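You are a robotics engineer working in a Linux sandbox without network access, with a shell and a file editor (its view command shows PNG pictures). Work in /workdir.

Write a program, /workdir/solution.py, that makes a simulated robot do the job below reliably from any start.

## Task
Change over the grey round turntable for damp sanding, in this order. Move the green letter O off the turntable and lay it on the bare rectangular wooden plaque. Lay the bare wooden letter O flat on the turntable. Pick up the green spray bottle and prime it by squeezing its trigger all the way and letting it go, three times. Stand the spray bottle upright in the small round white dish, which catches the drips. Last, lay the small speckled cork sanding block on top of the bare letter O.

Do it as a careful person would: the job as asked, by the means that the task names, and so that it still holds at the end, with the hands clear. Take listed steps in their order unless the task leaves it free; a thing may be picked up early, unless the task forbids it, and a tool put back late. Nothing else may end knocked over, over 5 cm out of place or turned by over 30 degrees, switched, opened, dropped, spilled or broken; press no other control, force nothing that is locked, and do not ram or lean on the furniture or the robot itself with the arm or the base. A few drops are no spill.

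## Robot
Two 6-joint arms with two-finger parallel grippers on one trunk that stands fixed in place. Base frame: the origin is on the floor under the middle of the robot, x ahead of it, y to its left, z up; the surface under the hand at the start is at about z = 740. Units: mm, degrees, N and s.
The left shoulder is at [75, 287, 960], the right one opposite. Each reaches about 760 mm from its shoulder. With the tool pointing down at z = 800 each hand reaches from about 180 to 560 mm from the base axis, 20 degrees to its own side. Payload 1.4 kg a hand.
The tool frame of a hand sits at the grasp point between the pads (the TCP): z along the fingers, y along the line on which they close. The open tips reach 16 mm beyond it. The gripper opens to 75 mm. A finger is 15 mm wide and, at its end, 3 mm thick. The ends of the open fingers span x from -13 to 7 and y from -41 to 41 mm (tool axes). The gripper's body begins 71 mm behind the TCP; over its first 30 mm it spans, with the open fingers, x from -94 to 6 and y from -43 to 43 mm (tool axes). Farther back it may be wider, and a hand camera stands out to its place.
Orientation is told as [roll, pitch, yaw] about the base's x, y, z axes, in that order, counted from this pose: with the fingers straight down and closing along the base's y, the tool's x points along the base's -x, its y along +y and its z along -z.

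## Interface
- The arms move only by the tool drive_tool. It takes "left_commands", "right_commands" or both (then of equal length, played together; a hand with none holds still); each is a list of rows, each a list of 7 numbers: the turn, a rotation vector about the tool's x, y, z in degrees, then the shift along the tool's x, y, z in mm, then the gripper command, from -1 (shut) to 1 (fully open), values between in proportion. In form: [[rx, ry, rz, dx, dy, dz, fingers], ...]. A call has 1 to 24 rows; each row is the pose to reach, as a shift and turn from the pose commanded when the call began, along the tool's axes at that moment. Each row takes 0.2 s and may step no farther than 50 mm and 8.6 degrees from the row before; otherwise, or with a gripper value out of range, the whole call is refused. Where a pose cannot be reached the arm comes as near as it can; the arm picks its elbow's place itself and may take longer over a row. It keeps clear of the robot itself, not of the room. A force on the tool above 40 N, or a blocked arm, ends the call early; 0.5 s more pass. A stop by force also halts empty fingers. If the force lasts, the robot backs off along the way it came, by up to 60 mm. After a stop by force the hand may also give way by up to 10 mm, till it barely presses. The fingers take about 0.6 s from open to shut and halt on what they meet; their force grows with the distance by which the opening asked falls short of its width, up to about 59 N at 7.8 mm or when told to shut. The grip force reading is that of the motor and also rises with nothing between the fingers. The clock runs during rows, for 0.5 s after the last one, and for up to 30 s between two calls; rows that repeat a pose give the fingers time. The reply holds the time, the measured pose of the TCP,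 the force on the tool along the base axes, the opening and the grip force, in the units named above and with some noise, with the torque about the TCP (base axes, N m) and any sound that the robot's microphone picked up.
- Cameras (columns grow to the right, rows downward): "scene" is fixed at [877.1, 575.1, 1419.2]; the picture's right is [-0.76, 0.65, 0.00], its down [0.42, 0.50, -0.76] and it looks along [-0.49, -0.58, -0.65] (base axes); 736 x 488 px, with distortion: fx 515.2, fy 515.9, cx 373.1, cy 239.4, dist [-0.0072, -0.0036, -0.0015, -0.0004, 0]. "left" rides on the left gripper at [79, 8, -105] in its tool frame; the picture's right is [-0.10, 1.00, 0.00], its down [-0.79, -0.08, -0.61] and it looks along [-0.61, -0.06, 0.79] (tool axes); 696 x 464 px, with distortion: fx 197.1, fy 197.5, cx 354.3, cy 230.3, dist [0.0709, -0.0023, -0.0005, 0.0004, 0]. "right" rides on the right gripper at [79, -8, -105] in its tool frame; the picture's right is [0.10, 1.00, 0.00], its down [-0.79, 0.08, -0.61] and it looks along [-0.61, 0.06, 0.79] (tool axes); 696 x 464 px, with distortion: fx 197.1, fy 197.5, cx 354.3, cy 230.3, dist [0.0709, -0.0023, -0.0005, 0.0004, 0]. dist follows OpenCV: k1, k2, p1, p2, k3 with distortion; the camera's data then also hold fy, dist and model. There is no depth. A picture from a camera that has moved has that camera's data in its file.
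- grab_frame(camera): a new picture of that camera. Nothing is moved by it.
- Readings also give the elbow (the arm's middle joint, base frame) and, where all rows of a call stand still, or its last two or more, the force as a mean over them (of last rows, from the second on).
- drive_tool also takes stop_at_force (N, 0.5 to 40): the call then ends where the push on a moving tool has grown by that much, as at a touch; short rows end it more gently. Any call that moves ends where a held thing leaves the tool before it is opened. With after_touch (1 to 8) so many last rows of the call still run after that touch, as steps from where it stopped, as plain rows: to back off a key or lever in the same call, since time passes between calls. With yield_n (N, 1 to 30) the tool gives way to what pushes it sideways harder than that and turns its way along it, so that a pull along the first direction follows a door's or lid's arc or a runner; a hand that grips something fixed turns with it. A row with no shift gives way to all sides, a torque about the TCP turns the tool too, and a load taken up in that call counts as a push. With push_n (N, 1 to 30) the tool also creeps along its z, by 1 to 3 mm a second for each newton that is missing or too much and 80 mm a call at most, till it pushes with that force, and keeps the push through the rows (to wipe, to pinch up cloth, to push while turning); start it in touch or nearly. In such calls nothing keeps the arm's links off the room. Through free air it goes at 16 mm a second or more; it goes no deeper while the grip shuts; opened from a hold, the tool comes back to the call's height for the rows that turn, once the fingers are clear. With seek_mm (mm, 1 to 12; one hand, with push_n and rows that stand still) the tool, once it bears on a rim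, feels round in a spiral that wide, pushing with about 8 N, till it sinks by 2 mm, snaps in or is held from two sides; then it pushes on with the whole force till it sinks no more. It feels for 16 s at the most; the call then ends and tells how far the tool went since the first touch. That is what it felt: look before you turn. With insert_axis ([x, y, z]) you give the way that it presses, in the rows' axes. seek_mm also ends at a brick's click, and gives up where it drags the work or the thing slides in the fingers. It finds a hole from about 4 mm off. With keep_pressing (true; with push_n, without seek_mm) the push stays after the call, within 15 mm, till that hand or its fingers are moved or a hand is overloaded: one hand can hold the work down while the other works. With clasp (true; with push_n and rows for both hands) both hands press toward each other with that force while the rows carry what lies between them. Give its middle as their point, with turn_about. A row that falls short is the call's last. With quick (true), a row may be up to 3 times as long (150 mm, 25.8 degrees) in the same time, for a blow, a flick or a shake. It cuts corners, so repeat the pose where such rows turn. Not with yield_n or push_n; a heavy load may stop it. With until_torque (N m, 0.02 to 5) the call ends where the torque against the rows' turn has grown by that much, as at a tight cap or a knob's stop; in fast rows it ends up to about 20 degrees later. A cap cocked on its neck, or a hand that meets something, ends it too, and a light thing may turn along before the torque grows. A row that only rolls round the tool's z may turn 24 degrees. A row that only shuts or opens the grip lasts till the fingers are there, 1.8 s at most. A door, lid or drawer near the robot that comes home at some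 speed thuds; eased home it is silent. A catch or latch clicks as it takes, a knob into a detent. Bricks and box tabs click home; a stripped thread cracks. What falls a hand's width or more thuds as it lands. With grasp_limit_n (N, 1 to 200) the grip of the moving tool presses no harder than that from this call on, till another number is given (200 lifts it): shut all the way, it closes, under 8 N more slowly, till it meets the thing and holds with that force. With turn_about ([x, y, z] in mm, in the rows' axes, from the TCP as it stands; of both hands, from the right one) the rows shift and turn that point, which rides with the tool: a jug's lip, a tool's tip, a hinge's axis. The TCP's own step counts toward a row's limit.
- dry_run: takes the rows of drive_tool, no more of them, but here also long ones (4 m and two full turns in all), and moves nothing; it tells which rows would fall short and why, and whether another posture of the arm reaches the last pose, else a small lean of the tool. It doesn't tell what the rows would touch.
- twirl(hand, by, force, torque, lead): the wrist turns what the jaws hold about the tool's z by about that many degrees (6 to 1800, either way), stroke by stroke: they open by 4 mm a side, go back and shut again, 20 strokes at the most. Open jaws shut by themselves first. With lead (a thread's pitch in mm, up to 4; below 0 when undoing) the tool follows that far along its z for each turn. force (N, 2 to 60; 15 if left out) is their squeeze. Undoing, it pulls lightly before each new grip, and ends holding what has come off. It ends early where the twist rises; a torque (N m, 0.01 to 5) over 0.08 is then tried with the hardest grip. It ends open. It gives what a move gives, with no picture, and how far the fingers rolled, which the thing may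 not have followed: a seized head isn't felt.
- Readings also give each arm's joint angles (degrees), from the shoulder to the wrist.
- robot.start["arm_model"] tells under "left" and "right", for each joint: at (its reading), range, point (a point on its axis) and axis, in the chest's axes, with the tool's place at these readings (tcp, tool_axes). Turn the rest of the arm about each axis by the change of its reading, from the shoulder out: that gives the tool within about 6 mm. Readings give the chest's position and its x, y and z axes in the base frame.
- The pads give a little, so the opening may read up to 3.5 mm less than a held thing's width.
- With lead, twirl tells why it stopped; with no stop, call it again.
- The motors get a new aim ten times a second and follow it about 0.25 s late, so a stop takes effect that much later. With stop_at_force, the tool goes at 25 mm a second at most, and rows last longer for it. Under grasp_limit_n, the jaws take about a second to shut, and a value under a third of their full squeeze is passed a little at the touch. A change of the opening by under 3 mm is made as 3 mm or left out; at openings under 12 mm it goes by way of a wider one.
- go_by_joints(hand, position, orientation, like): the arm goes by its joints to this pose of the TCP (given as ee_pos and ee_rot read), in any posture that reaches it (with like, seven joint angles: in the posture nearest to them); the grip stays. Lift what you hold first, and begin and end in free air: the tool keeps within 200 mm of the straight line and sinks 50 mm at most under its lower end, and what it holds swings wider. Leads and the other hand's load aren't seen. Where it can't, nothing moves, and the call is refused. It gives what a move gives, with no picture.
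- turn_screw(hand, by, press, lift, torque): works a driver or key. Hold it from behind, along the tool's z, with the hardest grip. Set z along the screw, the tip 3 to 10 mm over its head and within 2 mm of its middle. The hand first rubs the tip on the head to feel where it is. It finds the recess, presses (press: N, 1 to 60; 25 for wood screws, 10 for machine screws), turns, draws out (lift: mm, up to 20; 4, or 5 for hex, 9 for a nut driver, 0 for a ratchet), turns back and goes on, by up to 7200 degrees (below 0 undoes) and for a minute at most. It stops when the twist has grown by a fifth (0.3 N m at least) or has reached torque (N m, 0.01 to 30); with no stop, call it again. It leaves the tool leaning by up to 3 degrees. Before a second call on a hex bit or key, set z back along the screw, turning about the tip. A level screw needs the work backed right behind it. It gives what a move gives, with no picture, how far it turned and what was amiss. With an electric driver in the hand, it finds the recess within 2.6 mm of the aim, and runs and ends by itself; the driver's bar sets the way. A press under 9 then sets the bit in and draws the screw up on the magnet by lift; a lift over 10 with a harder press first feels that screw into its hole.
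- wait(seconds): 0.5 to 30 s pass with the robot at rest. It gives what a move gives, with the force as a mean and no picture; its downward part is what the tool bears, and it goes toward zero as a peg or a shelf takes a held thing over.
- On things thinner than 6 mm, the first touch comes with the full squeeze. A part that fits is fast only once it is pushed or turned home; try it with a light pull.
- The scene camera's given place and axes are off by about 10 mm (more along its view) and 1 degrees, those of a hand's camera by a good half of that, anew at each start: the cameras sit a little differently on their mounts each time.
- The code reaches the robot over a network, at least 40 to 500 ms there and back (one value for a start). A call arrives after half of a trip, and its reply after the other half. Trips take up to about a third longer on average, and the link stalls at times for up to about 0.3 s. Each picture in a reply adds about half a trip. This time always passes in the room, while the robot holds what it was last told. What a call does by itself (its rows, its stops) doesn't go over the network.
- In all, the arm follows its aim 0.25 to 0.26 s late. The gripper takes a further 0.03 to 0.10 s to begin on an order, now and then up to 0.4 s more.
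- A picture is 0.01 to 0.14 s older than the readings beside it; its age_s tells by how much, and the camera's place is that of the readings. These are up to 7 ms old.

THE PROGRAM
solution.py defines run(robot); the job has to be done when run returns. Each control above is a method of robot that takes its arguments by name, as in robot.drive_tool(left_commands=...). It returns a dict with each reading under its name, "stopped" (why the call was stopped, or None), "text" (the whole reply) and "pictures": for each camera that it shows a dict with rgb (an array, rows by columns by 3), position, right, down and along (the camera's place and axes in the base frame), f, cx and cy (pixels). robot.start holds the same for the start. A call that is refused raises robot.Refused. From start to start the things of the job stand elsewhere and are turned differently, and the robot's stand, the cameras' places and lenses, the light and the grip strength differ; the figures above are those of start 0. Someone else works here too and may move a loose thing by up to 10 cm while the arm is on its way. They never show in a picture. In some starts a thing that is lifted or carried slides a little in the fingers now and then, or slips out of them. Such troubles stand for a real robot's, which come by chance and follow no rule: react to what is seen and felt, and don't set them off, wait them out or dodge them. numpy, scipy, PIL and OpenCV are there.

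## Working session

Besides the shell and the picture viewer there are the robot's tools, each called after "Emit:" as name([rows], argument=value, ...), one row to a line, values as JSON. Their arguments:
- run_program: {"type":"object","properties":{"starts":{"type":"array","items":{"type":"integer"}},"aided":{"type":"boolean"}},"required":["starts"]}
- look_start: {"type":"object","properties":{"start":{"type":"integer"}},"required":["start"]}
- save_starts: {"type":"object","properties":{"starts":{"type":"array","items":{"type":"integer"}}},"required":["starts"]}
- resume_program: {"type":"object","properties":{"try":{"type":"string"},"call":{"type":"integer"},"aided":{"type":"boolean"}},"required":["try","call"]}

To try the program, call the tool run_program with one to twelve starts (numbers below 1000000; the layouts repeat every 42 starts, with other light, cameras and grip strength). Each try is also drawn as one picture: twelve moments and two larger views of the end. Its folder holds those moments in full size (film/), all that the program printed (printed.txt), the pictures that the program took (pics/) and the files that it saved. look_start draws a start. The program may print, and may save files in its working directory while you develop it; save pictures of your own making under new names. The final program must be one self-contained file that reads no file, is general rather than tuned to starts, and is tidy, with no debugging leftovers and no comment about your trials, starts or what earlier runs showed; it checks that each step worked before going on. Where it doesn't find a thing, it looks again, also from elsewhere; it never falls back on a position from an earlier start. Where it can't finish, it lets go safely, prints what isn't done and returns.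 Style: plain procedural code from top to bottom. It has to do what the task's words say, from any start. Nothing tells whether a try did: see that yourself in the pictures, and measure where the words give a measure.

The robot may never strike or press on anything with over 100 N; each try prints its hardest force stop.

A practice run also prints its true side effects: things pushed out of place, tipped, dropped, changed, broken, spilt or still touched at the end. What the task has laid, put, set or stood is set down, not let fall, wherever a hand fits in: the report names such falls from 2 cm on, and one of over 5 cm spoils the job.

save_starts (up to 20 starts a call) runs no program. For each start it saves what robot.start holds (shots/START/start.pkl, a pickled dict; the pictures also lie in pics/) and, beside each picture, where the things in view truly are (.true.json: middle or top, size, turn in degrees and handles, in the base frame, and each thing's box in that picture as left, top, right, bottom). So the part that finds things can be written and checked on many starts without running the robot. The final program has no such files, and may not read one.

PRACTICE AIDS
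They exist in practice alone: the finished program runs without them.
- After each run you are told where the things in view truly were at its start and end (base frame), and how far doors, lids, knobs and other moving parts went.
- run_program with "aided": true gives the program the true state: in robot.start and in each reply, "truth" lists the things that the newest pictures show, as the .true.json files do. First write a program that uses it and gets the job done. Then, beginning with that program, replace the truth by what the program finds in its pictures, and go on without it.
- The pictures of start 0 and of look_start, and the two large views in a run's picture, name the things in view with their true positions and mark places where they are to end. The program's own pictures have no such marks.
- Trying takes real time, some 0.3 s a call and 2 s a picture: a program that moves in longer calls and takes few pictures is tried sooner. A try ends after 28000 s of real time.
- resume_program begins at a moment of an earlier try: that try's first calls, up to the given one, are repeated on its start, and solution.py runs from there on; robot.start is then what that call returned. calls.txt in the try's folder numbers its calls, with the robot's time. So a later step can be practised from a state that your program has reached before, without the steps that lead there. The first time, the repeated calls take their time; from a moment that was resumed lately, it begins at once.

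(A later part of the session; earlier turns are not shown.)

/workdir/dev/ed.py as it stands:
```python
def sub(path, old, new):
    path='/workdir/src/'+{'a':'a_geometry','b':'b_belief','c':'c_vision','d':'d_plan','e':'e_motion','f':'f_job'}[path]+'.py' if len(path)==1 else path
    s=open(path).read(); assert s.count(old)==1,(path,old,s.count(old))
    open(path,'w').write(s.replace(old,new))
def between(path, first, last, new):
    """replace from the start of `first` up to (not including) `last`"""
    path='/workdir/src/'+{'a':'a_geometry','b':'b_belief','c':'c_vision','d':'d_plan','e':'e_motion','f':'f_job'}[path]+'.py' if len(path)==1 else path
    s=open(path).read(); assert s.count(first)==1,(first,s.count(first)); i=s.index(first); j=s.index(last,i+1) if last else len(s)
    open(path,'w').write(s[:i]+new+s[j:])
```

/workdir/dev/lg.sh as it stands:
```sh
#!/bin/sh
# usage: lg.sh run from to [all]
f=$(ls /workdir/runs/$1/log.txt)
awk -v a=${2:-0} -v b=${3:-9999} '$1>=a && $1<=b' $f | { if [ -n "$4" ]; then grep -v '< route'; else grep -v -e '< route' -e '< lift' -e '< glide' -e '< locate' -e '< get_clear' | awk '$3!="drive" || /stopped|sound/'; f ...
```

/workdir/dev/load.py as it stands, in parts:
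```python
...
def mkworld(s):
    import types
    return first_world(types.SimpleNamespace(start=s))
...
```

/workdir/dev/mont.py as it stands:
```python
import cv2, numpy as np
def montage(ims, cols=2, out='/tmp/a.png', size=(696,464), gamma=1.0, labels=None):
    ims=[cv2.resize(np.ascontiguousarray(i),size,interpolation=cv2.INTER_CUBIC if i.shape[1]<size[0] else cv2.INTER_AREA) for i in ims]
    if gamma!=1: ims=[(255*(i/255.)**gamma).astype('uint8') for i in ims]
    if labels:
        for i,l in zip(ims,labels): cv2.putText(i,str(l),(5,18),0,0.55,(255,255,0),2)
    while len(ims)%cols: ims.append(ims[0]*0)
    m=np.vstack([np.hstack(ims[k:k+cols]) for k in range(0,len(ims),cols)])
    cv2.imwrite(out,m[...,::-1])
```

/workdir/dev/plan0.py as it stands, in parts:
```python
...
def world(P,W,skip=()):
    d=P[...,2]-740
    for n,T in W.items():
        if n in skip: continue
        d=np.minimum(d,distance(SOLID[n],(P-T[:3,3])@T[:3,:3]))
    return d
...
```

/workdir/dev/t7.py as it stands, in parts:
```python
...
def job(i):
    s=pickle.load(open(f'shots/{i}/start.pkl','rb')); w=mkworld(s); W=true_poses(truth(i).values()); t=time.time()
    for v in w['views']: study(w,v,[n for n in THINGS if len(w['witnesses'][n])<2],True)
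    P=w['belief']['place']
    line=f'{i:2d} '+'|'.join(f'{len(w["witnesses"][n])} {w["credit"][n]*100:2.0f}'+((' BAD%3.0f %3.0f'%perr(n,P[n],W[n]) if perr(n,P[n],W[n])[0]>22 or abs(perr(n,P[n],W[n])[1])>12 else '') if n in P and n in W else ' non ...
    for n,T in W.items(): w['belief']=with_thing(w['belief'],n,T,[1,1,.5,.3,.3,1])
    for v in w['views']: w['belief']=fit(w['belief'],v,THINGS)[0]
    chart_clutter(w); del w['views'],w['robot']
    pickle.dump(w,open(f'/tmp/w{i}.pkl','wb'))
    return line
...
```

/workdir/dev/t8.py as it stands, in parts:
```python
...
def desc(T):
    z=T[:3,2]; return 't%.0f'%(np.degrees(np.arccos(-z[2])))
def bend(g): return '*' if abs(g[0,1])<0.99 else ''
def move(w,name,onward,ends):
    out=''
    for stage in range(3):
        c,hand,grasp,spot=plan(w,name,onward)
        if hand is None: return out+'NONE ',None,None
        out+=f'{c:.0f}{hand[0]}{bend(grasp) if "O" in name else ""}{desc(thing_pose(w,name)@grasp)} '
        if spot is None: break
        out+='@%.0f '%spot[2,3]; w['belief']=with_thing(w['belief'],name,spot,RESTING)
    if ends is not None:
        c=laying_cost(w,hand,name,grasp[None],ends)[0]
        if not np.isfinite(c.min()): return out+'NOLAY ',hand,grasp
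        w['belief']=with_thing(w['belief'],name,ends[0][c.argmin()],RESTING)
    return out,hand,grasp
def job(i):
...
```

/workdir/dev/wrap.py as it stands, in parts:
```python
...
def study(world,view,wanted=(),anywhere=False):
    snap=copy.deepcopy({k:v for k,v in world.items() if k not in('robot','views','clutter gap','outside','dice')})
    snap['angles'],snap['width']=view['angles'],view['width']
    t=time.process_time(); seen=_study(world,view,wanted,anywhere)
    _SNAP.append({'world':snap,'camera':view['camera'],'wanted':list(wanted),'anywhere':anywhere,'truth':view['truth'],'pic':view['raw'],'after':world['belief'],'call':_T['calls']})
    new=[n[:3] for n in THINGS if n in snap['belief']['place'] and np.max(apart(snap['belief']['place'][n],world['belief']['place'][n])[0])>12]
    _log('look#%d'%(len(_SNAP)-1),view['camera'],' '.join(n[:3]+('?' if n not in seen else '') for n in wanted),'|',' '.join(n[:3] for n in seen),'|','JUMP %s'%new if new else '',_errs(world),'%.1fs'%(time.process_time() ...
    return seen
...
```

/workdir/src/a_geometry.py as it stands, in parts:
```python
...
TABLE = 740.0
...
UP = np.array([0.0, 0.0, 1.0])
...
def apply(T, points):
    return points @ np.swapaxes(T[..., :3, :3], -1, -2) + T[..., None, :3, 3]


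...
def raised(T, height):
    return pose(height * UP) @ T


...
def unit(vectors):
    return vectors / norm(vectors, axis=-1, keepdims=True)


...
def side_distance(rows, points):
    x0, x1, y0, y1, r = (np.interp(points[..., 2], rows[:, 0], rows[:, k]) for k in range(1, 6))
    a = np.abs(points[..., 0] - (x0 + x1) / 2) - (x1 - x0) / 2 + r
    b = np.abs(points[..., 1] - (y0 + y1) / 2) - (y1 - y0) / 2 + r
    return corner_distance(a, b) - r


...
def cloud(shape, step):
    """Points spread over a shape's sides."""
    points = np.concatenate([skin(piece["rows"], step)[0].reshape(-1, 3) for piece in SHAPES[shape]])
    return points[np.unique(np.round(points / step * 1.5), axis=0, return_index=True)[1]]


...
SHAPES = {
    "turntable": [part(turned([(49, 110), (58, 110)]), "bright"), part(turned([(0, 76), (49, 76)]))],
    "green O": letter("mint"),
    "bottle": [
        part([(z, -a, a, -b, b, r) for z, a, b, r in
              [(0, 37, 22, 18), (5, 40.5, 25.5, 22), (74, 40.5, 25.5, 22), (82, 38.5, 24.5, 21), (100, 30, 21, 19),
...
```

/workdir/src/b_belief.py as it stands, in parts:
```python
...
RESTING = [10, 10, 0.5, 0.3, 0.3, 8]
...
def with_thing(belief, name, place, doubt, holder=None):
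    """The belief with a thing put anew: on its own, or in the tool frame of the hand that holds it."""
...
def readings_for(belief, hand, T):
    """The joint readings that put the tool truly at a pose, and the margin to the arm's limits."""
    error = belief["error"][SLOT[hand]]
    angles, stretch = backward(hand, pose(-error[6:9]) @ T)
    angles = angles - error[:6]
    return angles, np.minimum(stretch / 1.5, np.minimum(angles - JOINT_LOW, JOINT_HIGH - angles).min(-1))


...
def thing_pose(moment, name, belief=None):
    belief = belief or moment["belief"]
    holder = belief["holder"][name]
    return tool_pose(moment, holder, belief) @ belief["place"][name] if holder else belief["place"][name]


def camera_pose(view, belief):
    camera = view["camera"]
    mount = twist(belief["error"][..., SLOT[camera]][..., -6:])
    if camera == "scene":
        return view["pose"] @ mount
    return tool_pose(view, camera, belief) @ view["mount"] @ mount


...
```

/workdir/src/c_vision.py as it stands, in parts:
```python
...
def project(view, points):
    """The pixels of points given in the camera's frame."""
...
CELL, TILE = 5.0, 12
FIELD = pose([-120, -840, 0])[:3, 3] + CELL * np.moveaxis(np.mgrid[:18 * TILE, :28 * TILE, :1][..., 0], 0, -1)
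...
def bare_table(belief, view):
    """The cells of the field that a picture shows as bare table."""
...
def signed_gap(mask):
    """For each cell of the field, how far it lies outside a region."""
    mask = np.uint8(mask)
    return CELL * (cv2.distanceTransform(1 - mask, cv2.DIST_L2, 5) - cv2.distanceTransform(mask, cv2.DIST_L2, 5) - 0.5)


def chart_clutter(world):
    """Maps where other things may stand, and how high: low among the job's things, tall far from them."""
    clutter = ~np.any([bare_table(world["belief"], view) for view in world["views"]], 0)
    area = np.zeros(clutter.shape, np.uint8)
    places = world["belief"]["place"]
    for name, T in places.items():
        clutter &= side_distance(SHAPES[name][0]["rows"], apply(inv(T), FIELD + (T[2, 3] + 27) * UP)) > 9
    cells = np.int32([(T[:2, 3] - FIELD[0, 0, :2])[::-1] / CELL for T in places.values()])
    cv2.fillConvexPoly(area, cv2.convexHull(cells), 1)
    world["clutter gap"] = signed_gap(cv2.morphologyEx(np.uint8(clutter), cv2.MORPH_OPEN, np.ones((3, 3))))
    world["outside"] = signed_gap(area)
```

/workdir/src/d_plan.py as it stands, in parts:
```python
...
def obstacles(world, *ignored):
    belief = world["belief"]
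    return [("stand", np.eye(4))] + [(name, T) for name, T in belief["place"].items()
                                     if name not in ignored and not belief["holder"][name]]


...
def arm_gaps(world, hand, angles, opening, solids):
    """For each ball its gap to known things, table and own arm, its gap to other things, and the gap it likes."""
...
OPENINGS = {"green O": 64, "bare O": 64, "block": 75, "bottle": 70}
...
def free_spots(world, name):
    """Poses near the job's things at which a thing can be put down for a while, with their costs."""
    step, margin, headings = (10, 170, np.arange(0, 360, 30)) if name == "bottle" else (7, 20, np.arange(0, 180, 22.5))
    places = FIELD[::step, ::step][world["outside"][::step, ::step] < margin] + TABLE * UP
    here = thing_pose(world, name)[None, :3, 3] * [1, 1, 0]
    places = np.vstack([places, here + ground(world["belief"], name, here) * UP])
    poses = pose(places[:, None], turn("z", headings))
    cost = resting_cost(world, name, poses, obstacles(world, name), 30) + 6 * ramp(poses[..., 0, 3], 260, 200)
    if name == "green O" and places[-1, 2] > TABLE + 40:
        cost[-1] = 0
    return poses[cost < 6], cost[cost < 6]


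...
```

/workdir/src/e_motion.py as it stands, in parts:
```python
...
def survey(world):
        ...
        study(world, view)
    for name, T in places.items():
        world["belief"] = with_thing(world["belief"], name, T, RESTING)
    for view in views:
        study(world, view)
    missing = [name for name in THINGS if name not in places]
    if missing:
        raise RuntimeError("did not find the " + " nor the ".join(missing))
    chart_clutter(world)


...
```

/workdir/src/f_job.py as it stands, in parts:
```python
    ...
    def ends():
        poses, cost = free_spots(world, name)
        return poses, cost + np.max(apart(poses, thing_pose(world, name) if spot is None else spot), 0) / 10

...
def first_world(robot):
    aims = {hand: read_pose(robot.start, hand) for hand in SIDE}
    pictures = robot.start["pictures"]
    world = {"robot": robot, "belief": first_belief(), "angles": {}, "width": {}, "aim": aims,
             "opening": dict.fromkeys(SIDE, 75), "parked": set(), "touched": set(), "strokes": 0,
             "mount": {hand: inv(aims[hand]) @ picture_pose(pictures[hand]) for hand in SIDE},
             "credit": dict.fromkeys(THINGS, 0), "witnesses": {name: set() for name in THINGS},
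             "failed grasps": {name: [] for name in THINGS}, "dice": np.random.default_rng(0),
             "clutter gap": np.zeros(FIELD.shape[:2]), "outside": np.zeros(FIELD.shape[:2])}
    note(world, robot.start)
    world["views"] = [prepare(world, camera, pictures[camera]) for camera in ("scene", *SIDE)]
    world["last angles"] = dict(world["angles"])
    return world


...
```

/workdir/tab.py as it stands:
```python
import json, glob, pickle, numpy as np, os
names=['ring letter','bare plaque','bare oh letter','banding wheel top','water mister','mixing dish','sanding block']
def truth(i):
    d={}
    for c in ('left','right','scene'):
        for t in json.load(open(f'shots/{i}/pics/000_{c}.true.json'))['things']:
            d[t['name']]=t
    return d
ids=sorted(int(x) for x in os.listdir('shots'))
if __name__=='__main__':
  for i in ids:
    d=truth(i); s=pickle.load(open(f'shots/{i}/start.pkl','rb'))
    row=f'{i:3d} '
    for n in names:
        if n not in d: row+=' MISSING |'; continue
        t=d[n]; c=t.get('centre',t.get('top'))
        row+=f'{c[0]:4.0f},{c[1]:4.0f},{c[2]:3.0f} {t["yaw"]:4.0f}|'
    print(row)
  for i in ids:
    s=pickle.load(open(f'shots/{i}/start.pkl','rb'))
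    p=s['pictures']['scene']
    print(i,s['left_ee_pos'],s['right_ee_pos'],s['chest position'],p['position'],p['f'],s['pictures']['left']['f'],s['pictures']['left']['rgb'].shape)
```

```bash
cd /workdir; W=150 dev/lg.sh 017_start14 36 400 | grep -v 'look#.*scene *|' | awk '{print}' | grep -n -i -e '!!' -e 'plan' -e 'set_down' -e pick -e sound -e JUMP | head -50; cat runs/017_start14/printed.txt
```

```text
6: 47 106.2 < set_down [left, bottle] True
27: 82 185.7 !! locate RuntimeError(lost sight of the bottle)
29: 83 185.7 < plan [green O] cost 10.6 right [611.2 -168.3 822.2] h-31 t47 spot [510. 175. 740.]
35: 95 216.9 < pick [right, green O]
41:108 240.0 < set_down [right, green O] True
43:109 240.0 < plan [green O] cost 5.7 left [520.7 144.3 769.8] h25 t56 spot False
50:123 277.2 < pick [left, green O]
57:136 299.7 < set_down [left, green O, plaque] True
60:138 299.7 < plan [bare O] cost 0.0 right [435.7 -266.6 765.8] h50 t36 spot False
63:145 321.4 look#53 right bar | tur gre bar dis blo | JUMP [tur] (0,5,-0) tur(20,17,0)
67:151 331.5 < pick [right, bare O]
69:154 338.0 look#56 right bar tur | tur gre bar dis pla | JUMP [tur] (-0,4,-0) bar(1,-1,1 t3/3)
74:165 352.9 < set_down [right, bare O, turntable] True
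97:203 441.5 !! locate RuntimeError(lost sight of the bottle)
119:239 536.7 !! locate RuntimeError(lost sight of the bottle)
141:275 634.1 !! locate RuntimeError(lost sight of the bottle)
163:311 731.3 !! locate RuntimeError(lost sight of the bottle)
185:347 834.7 !! locate RuntimeError(lost sight of the bottle)
207:381 922.8 !! locate RuntimeError(lost sight of the bottle)
Trouble: lost sight of the bottle
Trouble: lost sight of the bottle
Trouble: lost sight of the bottle
Trouble: lost sight of the bottle
Trouble: lost sight of the bottle
Trouble: lost sight of the bottle
Trouble: lost sight of the bottle
Trouble: lost sight of the bottle
Not done: prime the bottle; stand the bottle in the dish; lay the block on the bare O; check that all of it holds
```

```bash
cd /workdir; W=170 dev/lg.sh 017_start14 20 50 all | tail -32 | cut -c1-170; cat > /tmp/rect.py <<'E'
import sys; sys.path.insert(0,'dev')
from load import *
ims=[];L=[]
for i in sys.argv[1:]:
    s=pickle.load(open(f'shots/{i}/start.pkl','rb')); w=mkworld(s); v=w['views'][0]
    cam=camera_pose(v,w['belief']); G=np.stack(np.meshgrid(np.arange(1100,-100,-3.),np.arange(750,-750,-3.),[740.],indexing='ij'),-1)[:,:,0]
    px=project(v,apply(inv(cam),G)).astype(np.float32)
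    im=cv2.remap(s['pictures']['scene']['rgb'],px[...,0],px[...,1],cv2.INTER_LINEAR)
    im=np.uint8(255*(im/255.)**0.55)
    for x in (0,200,400,600,800,1000):
        for y in range(-600,601,200): cv2.circle(im,(int((750-y)/3),int((1100-x)/3)),2,(255,0,0),-1)
    ims.append(im);L.append(i)
montage(ims,3,size=(500,400),labels=L)
E
python /tmp/rect.py 4 10 14 15 29 31 37 0 13
```

```text
 30 82.2 < glide [left] miss [-0.7 0. -1.9] 0.3deg
 31 82.2 look#19 left bot | tur gre bot bar dis pla blo | (0,5,-0) dis(-2,3,-0) bot(-2,1,2)
 31 82.2 < home_in [left] miss [-0.9 0.7 -2. ] 0.2deg
 32 86.3 drive l 12 [534.9 232.1 949. ] w 70.0 f 0.1 [-1.1 0.4 0.4] 
 32 86.3 < glide [left] miss [-0.6 -1.6 -0.9] 0.3deg
 33 87.7 drive l 2 [535.5 232.6 945.7] w 23.8 f 54.9 [0.9 1.4 1. ] 
 34 90.1 drive l 9 [531.2 233.8 985.6] w 23.8 f 55.2 [-8.3 0. -8.7] 
 34 90.1 < lift [left]
 35 90.1 look#20 scene bot | tur gre bot bar dis pla blo | (0,5,-0) dis(-2,3,-0) bot(-1,0,4 t2/2)
 35 90.1 < pick [left, bottle]
 37 93.8 drive l 8 [533.3 351.8 1000. ] w 23.8 f 54.7 [8.3 2.5 -2.4] 
 37 93.8 < travel [left] [532.4 359.1 1008.3] h-32 t40 miss [-0.9 -0.1 -2.4]
 38 93.8 look#21 scene bot | tur gre bot bar dis pla blo | (0,5,-0) dis(-2,3,-0) bot(-3,1,5 t2/2)
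 39 93.8 look#22 scene | tur gre bot bar dis pla blo | (0,5,-0) dis(-2,3,-0) bot(-3,0,4 t2/2)
 39 93.8 < locate []
 40 96.5 drive l 3 [534.7 351.4 979.6] w 23.8 f 55.5 [-6.8 -1. -6.4] 
 40 96.5 < glide [left] miss [-1.8 -0.9 -0.1] 0.4deg
 41 96.5 look#23 scene bot | tur gre bot bar dis pla blo | (0,5,-0) dis(-2,3,-0) bot(-2,0,4 t1/1)
 41 96.5 < home_in [left] miss [-1.2 -0.6 0.6] 0.9deg
 42 99.9 drive l 8 [537.4 352.3 950.1] w 23.8 f 54.7 [7.6 2.1 -1.4] 
 42 99.9 < glide [left] miss [1.6 0.4 1.3] 0.6deg
 43 101.7 drive l 6 [535.5 351.2 947.8] w 23.8 f 54.8 [3.3 2.4 10.2] 
 43 101.7 < glide [left] miss [-0.3 -0.7 15. ] 0.7deg
 44 102.7 drive l 2 [535.4 351.5 948.5] w 23.8 f 54.8 [0.2 0.8 1.6] 
 45 103.9 drive l 2 [535.4 351.6 948.6] w 63.8 f 0.1 [-0.1 0. 0.1] 
 46 106.2 drive l 8 [535.5 351.4 1006.9] w 63.8 f 0.1 [-5.9 -1.6 -2.2] 
 46 106.2 < glide [left] miss [-0.2 -0.3 -1.7] 0.1deg
 47 106.2 look#24 left bot? | tur gre bar dis pla blo | (1,5,-0) dis(-2,3,-0) bot(202,-15,831 t95/0)
 47 106.2 < set_down [left, bottle] True
 48 106.2 look#25 scene bot? | tur gre bar dis pla blo | (1,5,-0) dis(-2,3,-0) bot(202,-15,831 t95/0)
 50 111.7 drive l 10 [357.9 341.2 1033.6] w 63.8 f 0.1 [2.6 -0.8 1.8] 
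 50 111.7 < travel [left] [353.8 346.7 1037.7] h-17 t37 miss [1.6 1.5 2.3]
```

View /tmp/a.png

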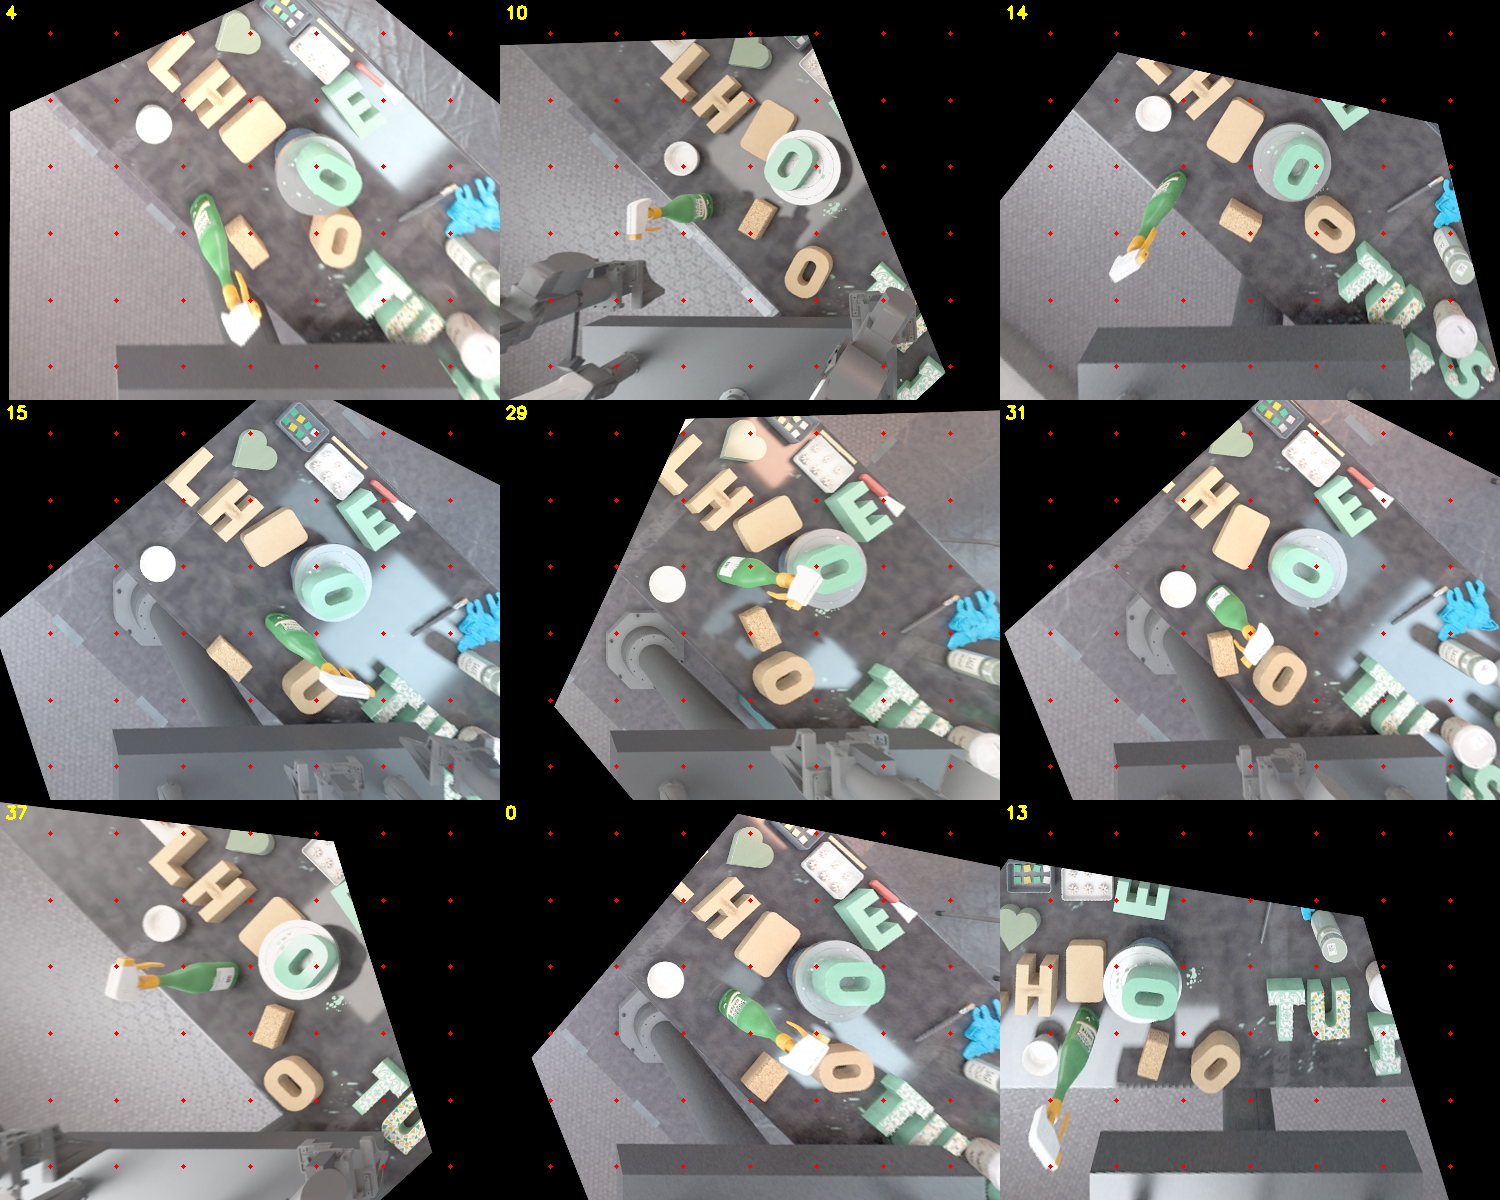

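```bash
cd /workdir; export OMP_NUM_THREADS=1; cat dev/ed.py; cat dev/t7.py; python - <<'E'
import sys; sys.path.insert(0,'dev')
from ed import *
between('c','def chart_clutter(world):','    world["outside"] = signed_gap(area)','''def hull_gap(points):
    """For each cell of the field, how far it lies outside the convex hull of some points."""
    area = np.zeros(FIELD.shape[:2], np.uint8)
    cells = np.int32((points[:, :2] - FIELD[0, 0, :2])[:, ::-1] / CELL)
    return signed_gap(cv2.fillConvexPoly(area, cv2.convexHull(cells), 1))


def chart_table(world):
    """Maps where other things may stand, and where there is surely table.

    The table's edge runs between the robot and the job's things, so there is table among and just behind them.
    """
    clutter = ~np.any([bare_table(world["belief"], view) for view in world["views"]], 0)
    places, feet = world["belief"]["place"], []
    for name, T in places.items():
        clutter &= side_distance(SHAPES[name][0]["rows"], apply(inv(T), FIELD + (T[2, 3] + 27) * UP)) > 9
        feet += [point for point in apply(T, cloud(name, 6)) if point[2] < T[2, 3] + 1 < TABLE + 20]
    world["clutter gap"] = signed_gap(cv2.morphologyEx(np.uint8(clutter), cv2.MORPH_OPEN, np.ones((3, 3))))
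    world["outside"] = hull_gap(np.array([T[:3, 3] for T in places.values()]))
    world["off table"] = hull_gap(np.vstack([feet, feet + 250 * unit(np.array(feet) * [1, 1, 0])]))''')
sub('e','    chart_clutter(world)','    chart_table(world)')
sub('f','"clutter gap": np.zeros(FIELD.shape[:2]), "outside": np.zeros(FIELD.shape[:2])}','''**dict.fromkeys(("clutter gap", "outside", "off table"), np.zeros(FIELD.shape[:2]))}''')
sub('d','''    step, margin, headings = (10, 170, np.arange(0, 360, 30)) if name == "bottle" else (7, 20, np.arange(0, 180, 22.5))
    places = FIELD[::step, ::step][world["outside"][::step, ::step] < margin] + TABLE * UP
''','''    step, margin, headings = (6, 200, np.arange(0, 360, 30)) if name == "bottle" else (7, 60, np.arange(0, 180, 22.5))
    firm = (world["outside"] < margin) & (world["off table"] < -25)
    places = FIELD[::step, ::step][firm[::step, ::step]] + TABLE * UP
''')
E
sed -i 's/chart_clutter/chart_table/' dev/*.py; sed -i "s/'clutter gap','outside'/'clutter gap','outside','off table'/g" dev/wrap.py; ls /tmp/w*.pkl | wc -l; grep -n "def ground" -A16 src/*.py
```

```text
def sub(path, old, new):
    path='/workdir/src/'+{'a':'a_geometry','b':'b_belief','c':'c_vision','d':'d_plan','e':'e_motion','f':'f_job'}[path]+'.py' if len(path)==1 else path
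    s=open(path).read(); assert s.count(old)==1,(path,old,s.count(old))
    open(path,'w').write(s.replace(old,new))
def between(path, first, last, new):
    """replace from the start of `first` up to (not including) `last`"""
    path='/workdir/src/'+{'a':'a_geometry','b':'b_belief','c':'c_vision','d':'d_plan','e':'e_motion','f':'f_job'}[path]+'.py' if len(path)==1 else path
    s=open(path).read(); assert s.count(first)==1,(first,s.count(first)); i=s.index(first); j=s.index(last,i+1) if last else len(s)
    open(path,'w').write(s[:i]+new+s[j:])
import sys; sys.path.insert(0,'dev')
from load import *
def job(i):
    s=pickle.load(open(f'shots/{i}/start.pkl','rb')); w=mkworld(s); W=true_poses(truth(i).values()); t=time.time()
    for v in w['views']: study(w,v,[n for n in THINGS if len(w['witnesses'][n])<2],True)
    P=w['belief']['place']
    line=f'{i:2d} '+'|'.join(f'{len(w["witnesses"][n])} {w["credit"][n]*100:2.0f}'+((' BAD%3.0f %3.0f'%perr(n,P[n],W[n]) if perr(n,P[n],W[n])[0]>22 or abs(perr(n,P[n],W[n])[1])>12 else '') if n in P and n in W else ' none') for n in THINGS)
    for n,T in W.items(): w['belief']=with_thing(w['belief'],n,T,[1,1,.5,.3,.3,1])
    for v in w['views']: w['belief']=fit(w['belief'],v,THINGS)[0]
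    chart_clutter(w); del w['views'],w['robot']
    pickle.dump(w,open(f'/tmp/w{i}.pkl','wb'))
    return line
if __name__=='__main__':
    from multiprocessing import Pool
    print(THINGS)
    for l in Pool(2).imap(job,ids): print(l)
46
src/b_belief.py:111:def ground(belief, name, points):
src/b_belief.py-112-    """The height at which a thing would rest with its middle over each point."""
src/b_belief.py-113-    height = np.full(points.shape[:-1], TABLE)
src/b_belief.py-114-    for other in CARRIERS.get(name, ()):
src/b_belief.py-115-        if other in belief["place"] and not belief["holder"][other]:
src/b_belief.py-116-            T = belief["place"][other]
src/b_belief.py-117-            over = side_distance(SHAPES[other][0]["rows"][-1:], apply(inv(T), points)) < 0
src/b_belief.py-118-            height = np.where(over, np.maximum(height, T[2, 3] + TOPS[other]), height)
src/b_belief.py-119-    return height
src/b_belief.py-120-
src/b_belief.py-121-
src/b_belief.py-122-CARRIERS = {"green O": ["turntable", "plaque"], "bare O": ["turntable"], "bottle": ["dish"],
src/b_belief.py-123-            "block": ["turntable", "bare O"]}
```

```bash
cd /workdir; export OMP_NUM_THREADS=1; python - <<'E'
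import sys; sys.path.insert(0,'dev')
from ed import *
sub('c','[1, 1, 0])]))    world["outside"] = signed_gap(area)','[1, 1, 0])]))')
E
tail -5 src/c_vision.py; mkdir -p dev/w; cat > /tmp/upd.py <<'E'
import sys; sys.path.insert(0,'dev')
from load import *
for f in glob.glob('/tmp/w*.pkl'):
    if not f[6:-4].isdigit(): continue
    w=pickle.load(open(f,'rb')); feet=[]
    for name,T in w['belief']['place'].items(): feet += [point for point in apply(T, cloud(name, 6)) if point[2] < T[2, 3] + 1 < TABLE + 20]
    w["off table"] = hull_gap(np.vstack([feet, feet + 250 * unit(np.array(feet) * [1, 1, 0])]))
    pickle.dump(w,open(f,'wb'))
E
python /tmp/upd.py; time python dev/t8.py
```

```text
        clutter &= side_distance(SHAPES[name][0]["rows"], apply(inv(T), FIELD + (T[2, 3] + 27) * UP)) > 9
        feet += [point for point in apply(T, cloud(name, 6)) if point[2] < T[2, 3] + 1 < TABLE + 20]
    world["clutter gap"] = signed_gap(cv2.morphologyEx(np.uint8(clutter), cv2.MORPH_OPEN, np.ones((3, 3))))
    world["outside"] = hull_gap(np.array([T[:3, 3] for T in places.values()]))
    world["off table"] = hull_gap(np.vstack([feet, feet + 250 * unit(np.array(feet) * [1, 1, 0])]))
 0 18r*t56 >0,9 a10 | 0rt27 | 1lt50 p0 d0 | 1rt36 | 9s
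 1 9lt56 >12,18 a40 | 1rt47 | 0lt45 p0 d0 | 2rt52 | 4s
 2 10lt60 >0,3 a10 | 0rt36 | 4lt75 p1 d1 | 7rt52 | 5s
 3 10rt27 @799 4lt60 >0,-3 a0 | 0rt36 | 1lt60 p0 d0 | 6lt36 @740 0rt36 | 14s
 4 ASIDE 9lt40 [600 240] 14rt52 @740 6lt52 >-12,9 a0 | 0rt36 | 3lt75 p1 d0 | 0rt47 | 8s
 5 9rt36 @740 3lt52 >12,0 a0 | 0rt27 | 2lt65 p1 d0 | 0rt42 | 12s
 6 4lt60 >-0,9 a0 | 6rt52 | 1lt40 p1 d0 | 5rt52 | 3s
 7 7rt60 >12,-6 a0 | 0rt27 | 2rt70 p1 d0 | 0rt42 | 5s
 8 2lt56 >0,-21 a0 | 0rt47 | 3lt45 p0 d0 | 2rt47 | 5s
 9 10rt36 @740 4lt47 >-24,12 a10 | 0rt27 | 1lt55 p0 d0 | 0rt42 | 10s
10 ASIDE 5lt75 [750 270] 9lt60 >12,-9 a10 | 3rt15 | 4lt75 p2 d0 | 1rt42 | 4s
11 2lt56 >0,-3 a0 | 0rt27 | 4lt70 p1 d0 | 0rt42 | 6s
12 0lt36 >0,0 a0 | 0lt27 | 3lt30 p3 d0 | 5lt36 | 10s
13 13l*t36 >-0,-3 a0 | 0lt36 | 4lt45 p4 d0 | 1lt36 | 15s
14 ASIDE 5lt50 [630 300] 10rt47 @740 4lt52 >-12,0 a0 | 0rt36 | 7lt75 p1 d3 | 0rt47 | 9s
15 ASIDE 5lt70 [720 210] 6lt60 >12,-9 a0 | 0rt27 | 2lt70 p1 d0 | 0rt42 | 4s
16 7lt60 >0,0 a0 | 2rt52 | 1lt40 p1 d0 | 5rt52 | 2s
17 9rt56 >-12,6 a80 | 0rt27 | 1lt45 p1 d0 | 0rt36 | 5s
18 12rt60 >0,-9 a70 | 3rt15 | 3lt55 p3 d0 | 1rt42 | 8s
19 20r*t56 >0,-3 a0 | 0rt36 | 8rt45 @740 2lt55 p1 d0 | 0rt36 | 13s
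20 11rt56 >-12,3 a70 | 0rt27 | 1lt40 p1 d0 | 7rt15 | 10s
21 1lt36 >0,0 a10 | 0lt0 | 0lt45 p0 d0 | 1lt15 | 7s
22 12rt60 >0,-3 a30 | 0rt36 | 1lt50 p0 d0 | 0rt36 | 13s
23 14rt56 @799 6lt60 >0,0 a0 | 0rt36 | 6rt45 @740 0lt45 p0 d0 | 7rt47 | 14s
24 10rt36 @799 4lt60 >0,0 a0 | 0rt36 | 3lt40 p3 d0 | 0rt36 | 9s
25 12rt60 >-12,0 a50 | 5rt52 | 1lt40 p1 d0 | 3rt52 | 11s
26 1lt36 >0,3 a0 | 0lt15 | 7lt45 p4 d0 | 0lt27 | 11s
27 10rt47 >12,-9 a60 | 0rt27 | 3lt50 p3 d0 | 0rt27 | 13s
29 ASIDE 2lt75 [750 240] 19lt64 >-24,6 a10 | 0rt27 | 5lt75 p3 d0 | 0rt42 | 7s
30 16rt60 >-12,-12 a60 | 0rt27 | 3lt35 p3 d0 | 0rt42 | 9s
31 ASIDE 2lt75 [750 270] 13rt47 @740 6lt52 >-12,3 a10 | 0rt42 | 5lt75 p3 d0 | 0rt47 | 8s
32 2lt47 >0,-15 a10 | 0lt27 | 0lt45 p0 d0 | 4lt15 | 6s
33 0lt15 >0,0 a0 | 0lt15 | 3lt35 p3 d0 | 0lt15 | 11s
34 42r*t56 >-36,-3 a20 | 0rt36 | 3lt50 p3 d0 | 0rt36 | 8s
35 0lt42 >-0,12 a0 | 0rt47 | 2lt45 p2 d0 | 2lt47 | 5s
36 0rt15 >0,0 a0 | 1rt15 | 1rt45 p1 d0 | 0rt0 | 9s
37 ASIDE 12lt55 [630 150] 32r*t56 >36,-18 a20 | 1rt42 | 5lt75 p1 d0 | 0rt47 | 5s
38 11rt60 >-12,12 a20 | 0rt27 | 4lt45 p4 d0 | 0rt36 | 7s
39 4lt42 >0,0 a0 | 0lt27 | 1lt45 p1 d0 | 5lt15 | 6s
40 0lt27 >0,0 a0 | 0lt15 | 1lt40 p1 d0 | 0lt15 | 11s
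41 0lt36 >0,0 a0 | 0lt0 | 2lt40 p1 d0 | 1lt15 | 10s
real	2m51.698s
user	5m3.210s
sys	0m13.089s
```

```bash
cd /workdir; grep -n '!!' runs/017_start0/log.txt runs/017_start34/log.txt runs/017_start19/log.txt runs/017_start4/log.txt | cut -c1-170; grep WHEEL runs/017_start{0,19,34,4}/log.txt | cut -c1-200
```

```text
runs/017_start34/log.txt:117: 63 145.1 !! set_down RuntimeError('the green O met something before it was down')
runs/017_start34/log.txt:151: 89 187.2 !! pick RuntimeError('the bare O is not where it was')
runs/017_start19/log.txt:110: 61 140.8 !! pick RuntimeError('the fingers did not get down round the green O')
runs/017_start19/log.txt:391:282 497.4 !! pick RuntimeError('the block is not where it was')
runs/017_start0/log.txt: 34  89.2 look#19 right gre | tur gre |  (0,-2,0) gre(-0,-3,1 t8/8) WHEEL 2.3 0.3s
runs/017_start0/log.txt: 74 157.6 look#32 right bar | tur gre bar pla |  (0,-2,0) WHEEL 3.9 0.4s
runs/017_start19/log.txt: 47 107.8 look#23 right gre | tur gre pla |  (0,1,-0) WHEEL 2.1 1.7s
runs/017_start19/log.txt:304 533.7 look#88 right blo | tur gre bot bar blo |  (0,2,-0) bot(-1,2,1 t3/1) WHEEL 0.5 1.3s
runs/017_start34/log.txt: 43 103.0 look#23 right gre | tur gre bot bar dis blo |  (1,2,0) WHEEL -1.6 0.4s
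runs/017_start34/log.txt: 60 134.5 look#30 right gre pla | gre pla |  (1,2,-0) gre(-1,-1,-2 t1/1) WHEEL -4.0 1.3s
runs/017_start34/log.txt: 73 154.8 look#31 right gre pla | gre pla |  (1,3,-0) gre(-2,1,-2 t1/2) WHEEL -17.5 1.3s
runs/017_start34/log.txt: 83 172.5 look#34 right gre | tur gre |  (1,2,0) WHEEL -22.0 1.2s
runs/017_start34/log.txt:205 410.1 look#72 right blo | tur gre bar pla blo |  (1,2,-0) bot(3,4,3 t4/0) WHEEL -18.8 3.2s
```

```bash
cd /workdir; W=150 dev/lg.sh 017_start34 36 86 all | grep -v -e '< locate' | tail -62; grep -n "stay" runs/017_start0/printed.txt
```

```text
 40 98.5 drive r 2 [561.5 -122.3 822.7] w 41.0 f 56.2 [2.2 0.9 1.5] 
 41 100.7 drive r 2 [561.1 -121.4 822.8] w 60.8 f 0.0 [0.6 0.5 0.9] 
 42 103.0 drive r 8 [560.2 -122.4 879.2] w 60.8 f 0.0 [-4.9 -1. -2.9] 
 42 103.0 < glide [right] miss [-1. -1. -3.5] 0.4deg
 43 103.0 look#23 right gre | tur gre bot bar dis blo | (1,2,0) WHEEL -1.6
 43 103.0 < set_down [right, green O] True
 44 103.0 look#24 scene gre | tur gre bot bar dis pla blo | (1,2,0)
 44 103.0 < plan [green O] cost 30.5 right [618.8 -107.4 826.1] h-23 t64 spot False
 46 112.8 drive r 20 [615.5 -104.7 891.3] w 60.8 f 0.0 [-4. -2.2 2.3] 
 46 112.8 < travel [right] [618.8 -107.4 886.1] h-23 t64 miss [-0.8 0.5 0.2]
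 47 113.9 drive r 2 [615.1 -105. 890.1] w 63.8 f 0.0 [1.5 0.2 0.6] 
 48 113.9 look#25 right gre | tur gre pla | (1,2,0)
 49 116.0 drive r 3 [616.6 -103.8 867.2] w 63.8 f 0.0 [-0.3 -0.4 1.1] 
 49 116.0 < glide [right] miss [0.4 1. 0.5] 0.4deg
 50 116.0 look#26 right gre | tur gre pla | (1,2,0)
 50 116.0 < home_in [right] miss [1.1 0.2 0.6] 0.2deg
 51 120.3 drive r 9 [615.2 -102.9 831.5] w 63.8 f 0.1 [-0.7 -0.2 1.7] 
 51 120.3 < glide [right] miss [-0.5 1.7 -0.3] 0.4deg
 52 121.7 drive r 2 [614.5 -103.7 830. ] w 36.1 f 57.0 [-0.4 -0.5 1.8] 
 53 124.4 drive r 10 [612.9 -104.4 874.1] w 36.1 f 57.1 [0.3 -0.3 -4.5] 
 53 124.4 < lift [right]
 54 124.4 look#27 right gre | tur gre pla | (1,2,0) gre(-1,-1,0 t1/2)
 54 124.4 < pick [right, green O]
 56 130.3 drive r 12 [709.5 14.2 844.5] w 36.1 f 57.2 [-16. -7.9 -0.7] 
 56 130.3 < travel [right] [712.2 11.1 844. ] h18 t64 miss [-2.3 -0.5 -4.9]
 57 130.3 look#28 right gre pla | tur gre pla | (1,2,0) gre(-1,-2,-1 t0/1)
 58 130.3 look#29 scene pla | tur gre bot bar dis pla blo | (1,2,-0) gre(-0,-1,-2 t0/1)
 59 134.5 drive r 2 [720.6 11.4 844.2] w 36.1 f 57.1 [7. 4.8 -1.9] 
 59 134.5 < glide [right] miss [2.6 1.4 6.6] 1.0deg
 60 134.5 look#30 right gre pla | gre pla | (1,2,-0) gre(-1,-1,-2 t1/1) WHEEL -4.0
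 61 137.2 drive r 1 [720.2 12. 848.8] w 36.1 f 57.4 [15. 8.6 -3. ] 
 61 137.2 < glide [right] miss [2.1 2.1 11.3] 1.3deg
 61 137.2 < home_in [right] miss [2.1 2.1 11.3] 1.3deg
 62 140.7 drive r 14 [735.4 13.6 859.8] w 36.1 f 57.0 [-5.1 -3. 7.9] 
 62 140.7 < glide [right] miss [17.7 3.9 64.1] 7.3deg
 63 145.1 drive r 18 [735.7 15.6 859.2] w 36.1 f 56.6 [-4.8 -3.4 11.7] 
 63 145.1 < glide [right] miss [18. 5.9 63.5] 7.4deg
 63 145.1 !! set_down RuntimeError(the green O met something before it was down)
 63 145.1 < get_clear []
 72 154.8 < travel [right] [712. 10.9 845.1] h18 t66 miss [-2.7 -0.6 -8.2]
 73 154.8 look#31 right gre pla | gre pla | (1,3,-0) gre(-2,1,-2 t1/2) WHEEL -17.5
 74 154.8 look#32 scene pla | tur gre bot bar dis pla blo | (1,2,-0) gre(-0,-0,-0 t1/1)
 75 159.3 drive r 1 [712.3 15.1 842.8] w 36.1 f 56.9 [-15.5 -7.5 0.9] 
 75 159.3 < glide [right] miss [1.3 -1. 4.4] 0.7deg
 76 159.3 look#33 right gre pla | gre pla | (1,1,-0) gre(-0,-1,-2 t2/1)
 76 159.3 < home_in [right] miss [1.7 0.9 5.4] 0.6deg
 77 164.3 drive r 12 [708.5 15.2 792.9] w 36.1 f 57.2 [-3.3 -1.6 0.9] 
 77 164.3 < glide [right] miss [-2.7 1.3 -2.9] 0.5deg
 78 165.5 drive r 2 [711.3 14. 793.6] w 36.1 f 56.5 [4. 1.9 -1.7] 
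 78 165.5 < glide [right] miss [0.1 0. -2.2] 0.2deg
 79 167.2 drive r 5 [712.3 17.4 792.3] w 36.1 f 57.2 [-11.3 -6.1 6.6] 
 79 167.2 < glide [right] miss [1.2 3.5 12.5] 0.8deg
 80 168.4 drive r 2 [713.1 16.8 794.2] w 36.1 f 56.4 [6.1 3.7 -0.1] 
 81 170.2 drive r 2 [713.2 16.7 794.1] w 56.2 f 0.0 [-0.5 0. 0. ] 
 82 172.5 drive r 8 [712.5 16.9 849.8] w 56.2 f 0.0 [0.2 0.1 -3.1] 
 82 172.5 < glide [right] miss [-0.6 0.3 -4.2] 0.6deg
 83 172.5 look#34 right gre | tur gre | (1,2,0) WHEEL -22.0
 83 172.5 < set_down [right, green O, plaque] True
 84 172.5 look#35 scene pla gre | tur gre bot bar dis pla blo | (1,2,0)
 85 172.5 look#36 scene tur bar | tur gre bot bar dis pla blo | (1,2,0)
 85 172.5 < plan [bare O] cost 0.0 right [363.4 -97.1 765.7] h77 t36 spot False
 85 172.5 < plan [bare O] cost 0.0 right [363.4 -97.1 765.7] h77 t36 spot False
1:Trouble: the bottle did not stay on the dish
```

View /workdir/runs/017_start34/film.png

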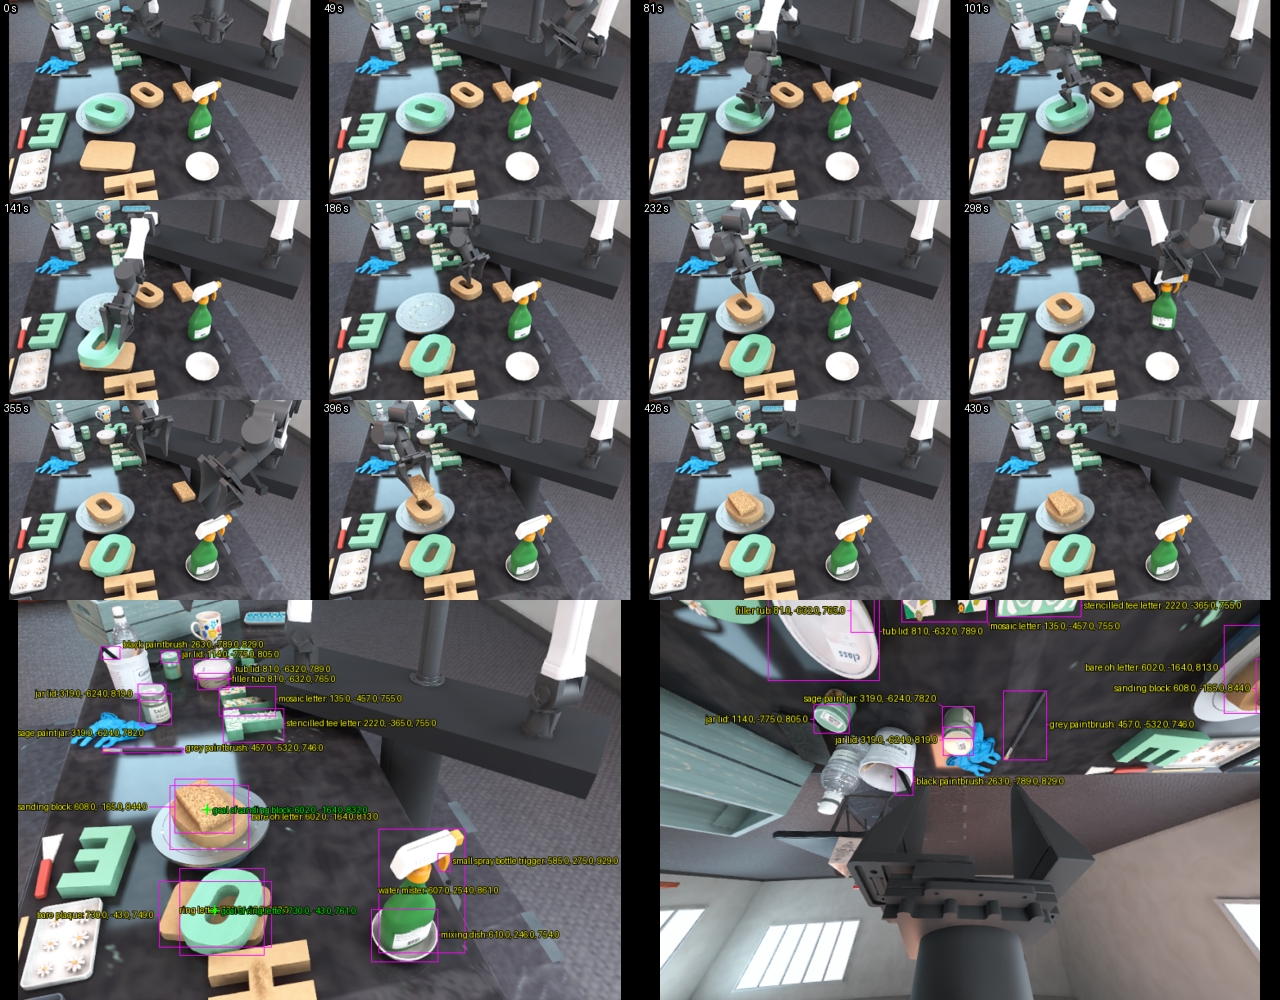

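```bash
cd /workdir; export OMP_NUM_THREADS=1; python - <<'E'
import sys; sys.path.insert(0,'dev')
from ed import *
sub('dev/t8.py',"def move(w,name,onward,ends):",'''def gm(w,hand,name,T,op):
    g=[];m=[];o=[]
    for h in (0,20,40,60):
        a,mm=readings_for(w['belief'],hand,raised(T,h)); k,ot,wa=arm_gaps(w,hand,a,op,obstacles(w,name)); g.append(k[wa>=25].min()); m.append(mm); o.append(ot.min())
    return ('g%.0f'%min(g) if min(g)<14 else '')+('c%.0f'%min(o) if min(o)<5 else '')+('m%.0f'%min(m) if min(m)<10 else '')
def move(w,name,onward,ends):''')
sub('dev/t8.py',"{desc(thing_pose(w,name)@grasp)} '","{desc(thing_pose(w,name)@grasp)}{gm(w,hand,name,thing_pose(w,name)@grasp,OPENINGS[name])} '")
sub('dev/t8.py',"out+='@%.0f '%spot[2,3];","out+='@%.0f%s '%(spot[2,3],gm(w,hand,name,spot@grasp,OPENINGS[name]-10));")
sub('dev/t8.py',"        w['belief']=with_thing(w['belief'],name,ends[0][c.argmin()],RESTING)\n    return","        out+='L'+gm(w,hand,name,ends[0][c.argmin()]@grasp,OPENINGS[name]-10)+' '; w['belief']=with_thing(w['belief'],name,ends[0][c.argmin()],RESTING)\n    return")
E
python dev/t8.py 0 1 2 4 10 14 15 17 18 19 20 22 25 27 29 30 31 34 37 38
```

```text
 0 18r*t56 L >0,9 a10 | 0rt27 L | 1lt50 p0 d0 | 1rt36 L | 9s
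 1 9lt56 L >12,18 a40 | 1rt47 L | 0lt45 p0 d0 | 2rt52 L | 4s
 2 10lt60m3 L >0,3 a10 | 0rt36 L | 4lt75 p1 d1 | 7rt52g2 L | 5s
 4 ASIDE 9lt40 L [600 240] 14rt52 @740g10 6lt52 Lm8 >-12,9 a0 | 0rt36 L | 3lt75 p1 d0 | 0rt47 L | 7s
10 ASIDE 5lt75 L [750 270] 9lt60 Lm9 >12,-9 a10 | 3rt15 L | 4lt75 p2 d0 | 1rt42 L | 4s
14 ASIDE 5lt50 L [630 300] 10rt47 @740 4lt52 L >-12,0 a0 | 0rt36 L | 7lt75 p1 d3 | 0rt47 L | 9s
15 ASIDE 5lt70 L [720 210] 6lt60 Lm10 >12,-9 a0 | 0rt27 L | 2lt70 p1 d0 | 0rt42 L | 5s
17 9rt56 L >-12,6 a80 | 0rt27 L | 1lt45 p1 d0 | 0rt36 L | 5s
18 12rt60 L >0,-9 a70 | 3rt15 L | 3lt55 p3 d0 | 1rt42 L | 7s
19 20r*t56 Lg12 >0,-3 a0 | 0rt36 L | 8rt45 @740 2lt55 p1 d0 | 0rt36 L | 13s
20 11rt56 L >-12,3 a70 | 0rt27 L | 1lt40 p1 d0 | 7rt15 Lm2 | 9s
22 12rt60 Lm8 >0,-3 a30 | 0rt36 L | 1lt50 p0 d0 | 0rt36 L | 12s
25 12rt60 L >-12,0 a50 | 5rt52 L | 1lt40 p1 d0 | 3rt52 L | 10s
27 10rt47 L >12,-9 a60 | 0rt27 L | 3lt50 p3 d0 | 0rt27 L | 12s
29 ASIDE 2lt75 L [750 240] 19lt64 Lg8m6 >-24,6 a10 | 0rt27 L | 5lt75 p3 d0 | 0rt42 L | 6s
30 16rt60 Lm10 >-12,-12 a60 | 0rt27 L | 3lt35 p3 d0 | 0rt42 L | 9s
31 ASIDE 2lt75 L [750 270] 13rt47 @740 6lt52 L >-12,3 a10 | 0rt42 L | 5lt75 p3 d0 | 0rt47 L | 7s
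34 42r*t56 Lg5m4 >-36,-3 a20 | 0rt36 L | 3lt50 p3 d0 | 0rt36 L | 8s
37 ASIDE 12lt55 L [630 150] 32r*t56 Lm5 >36,-18 a20 | 1rt42 L | 5lt75 p1 d0 | 0rt47 L | 5s
38 11rt60 Lm10 >-12,12 a20 | 0rt27 L | 4lt45 p4 d0 | 0rt36 L | 7s
```

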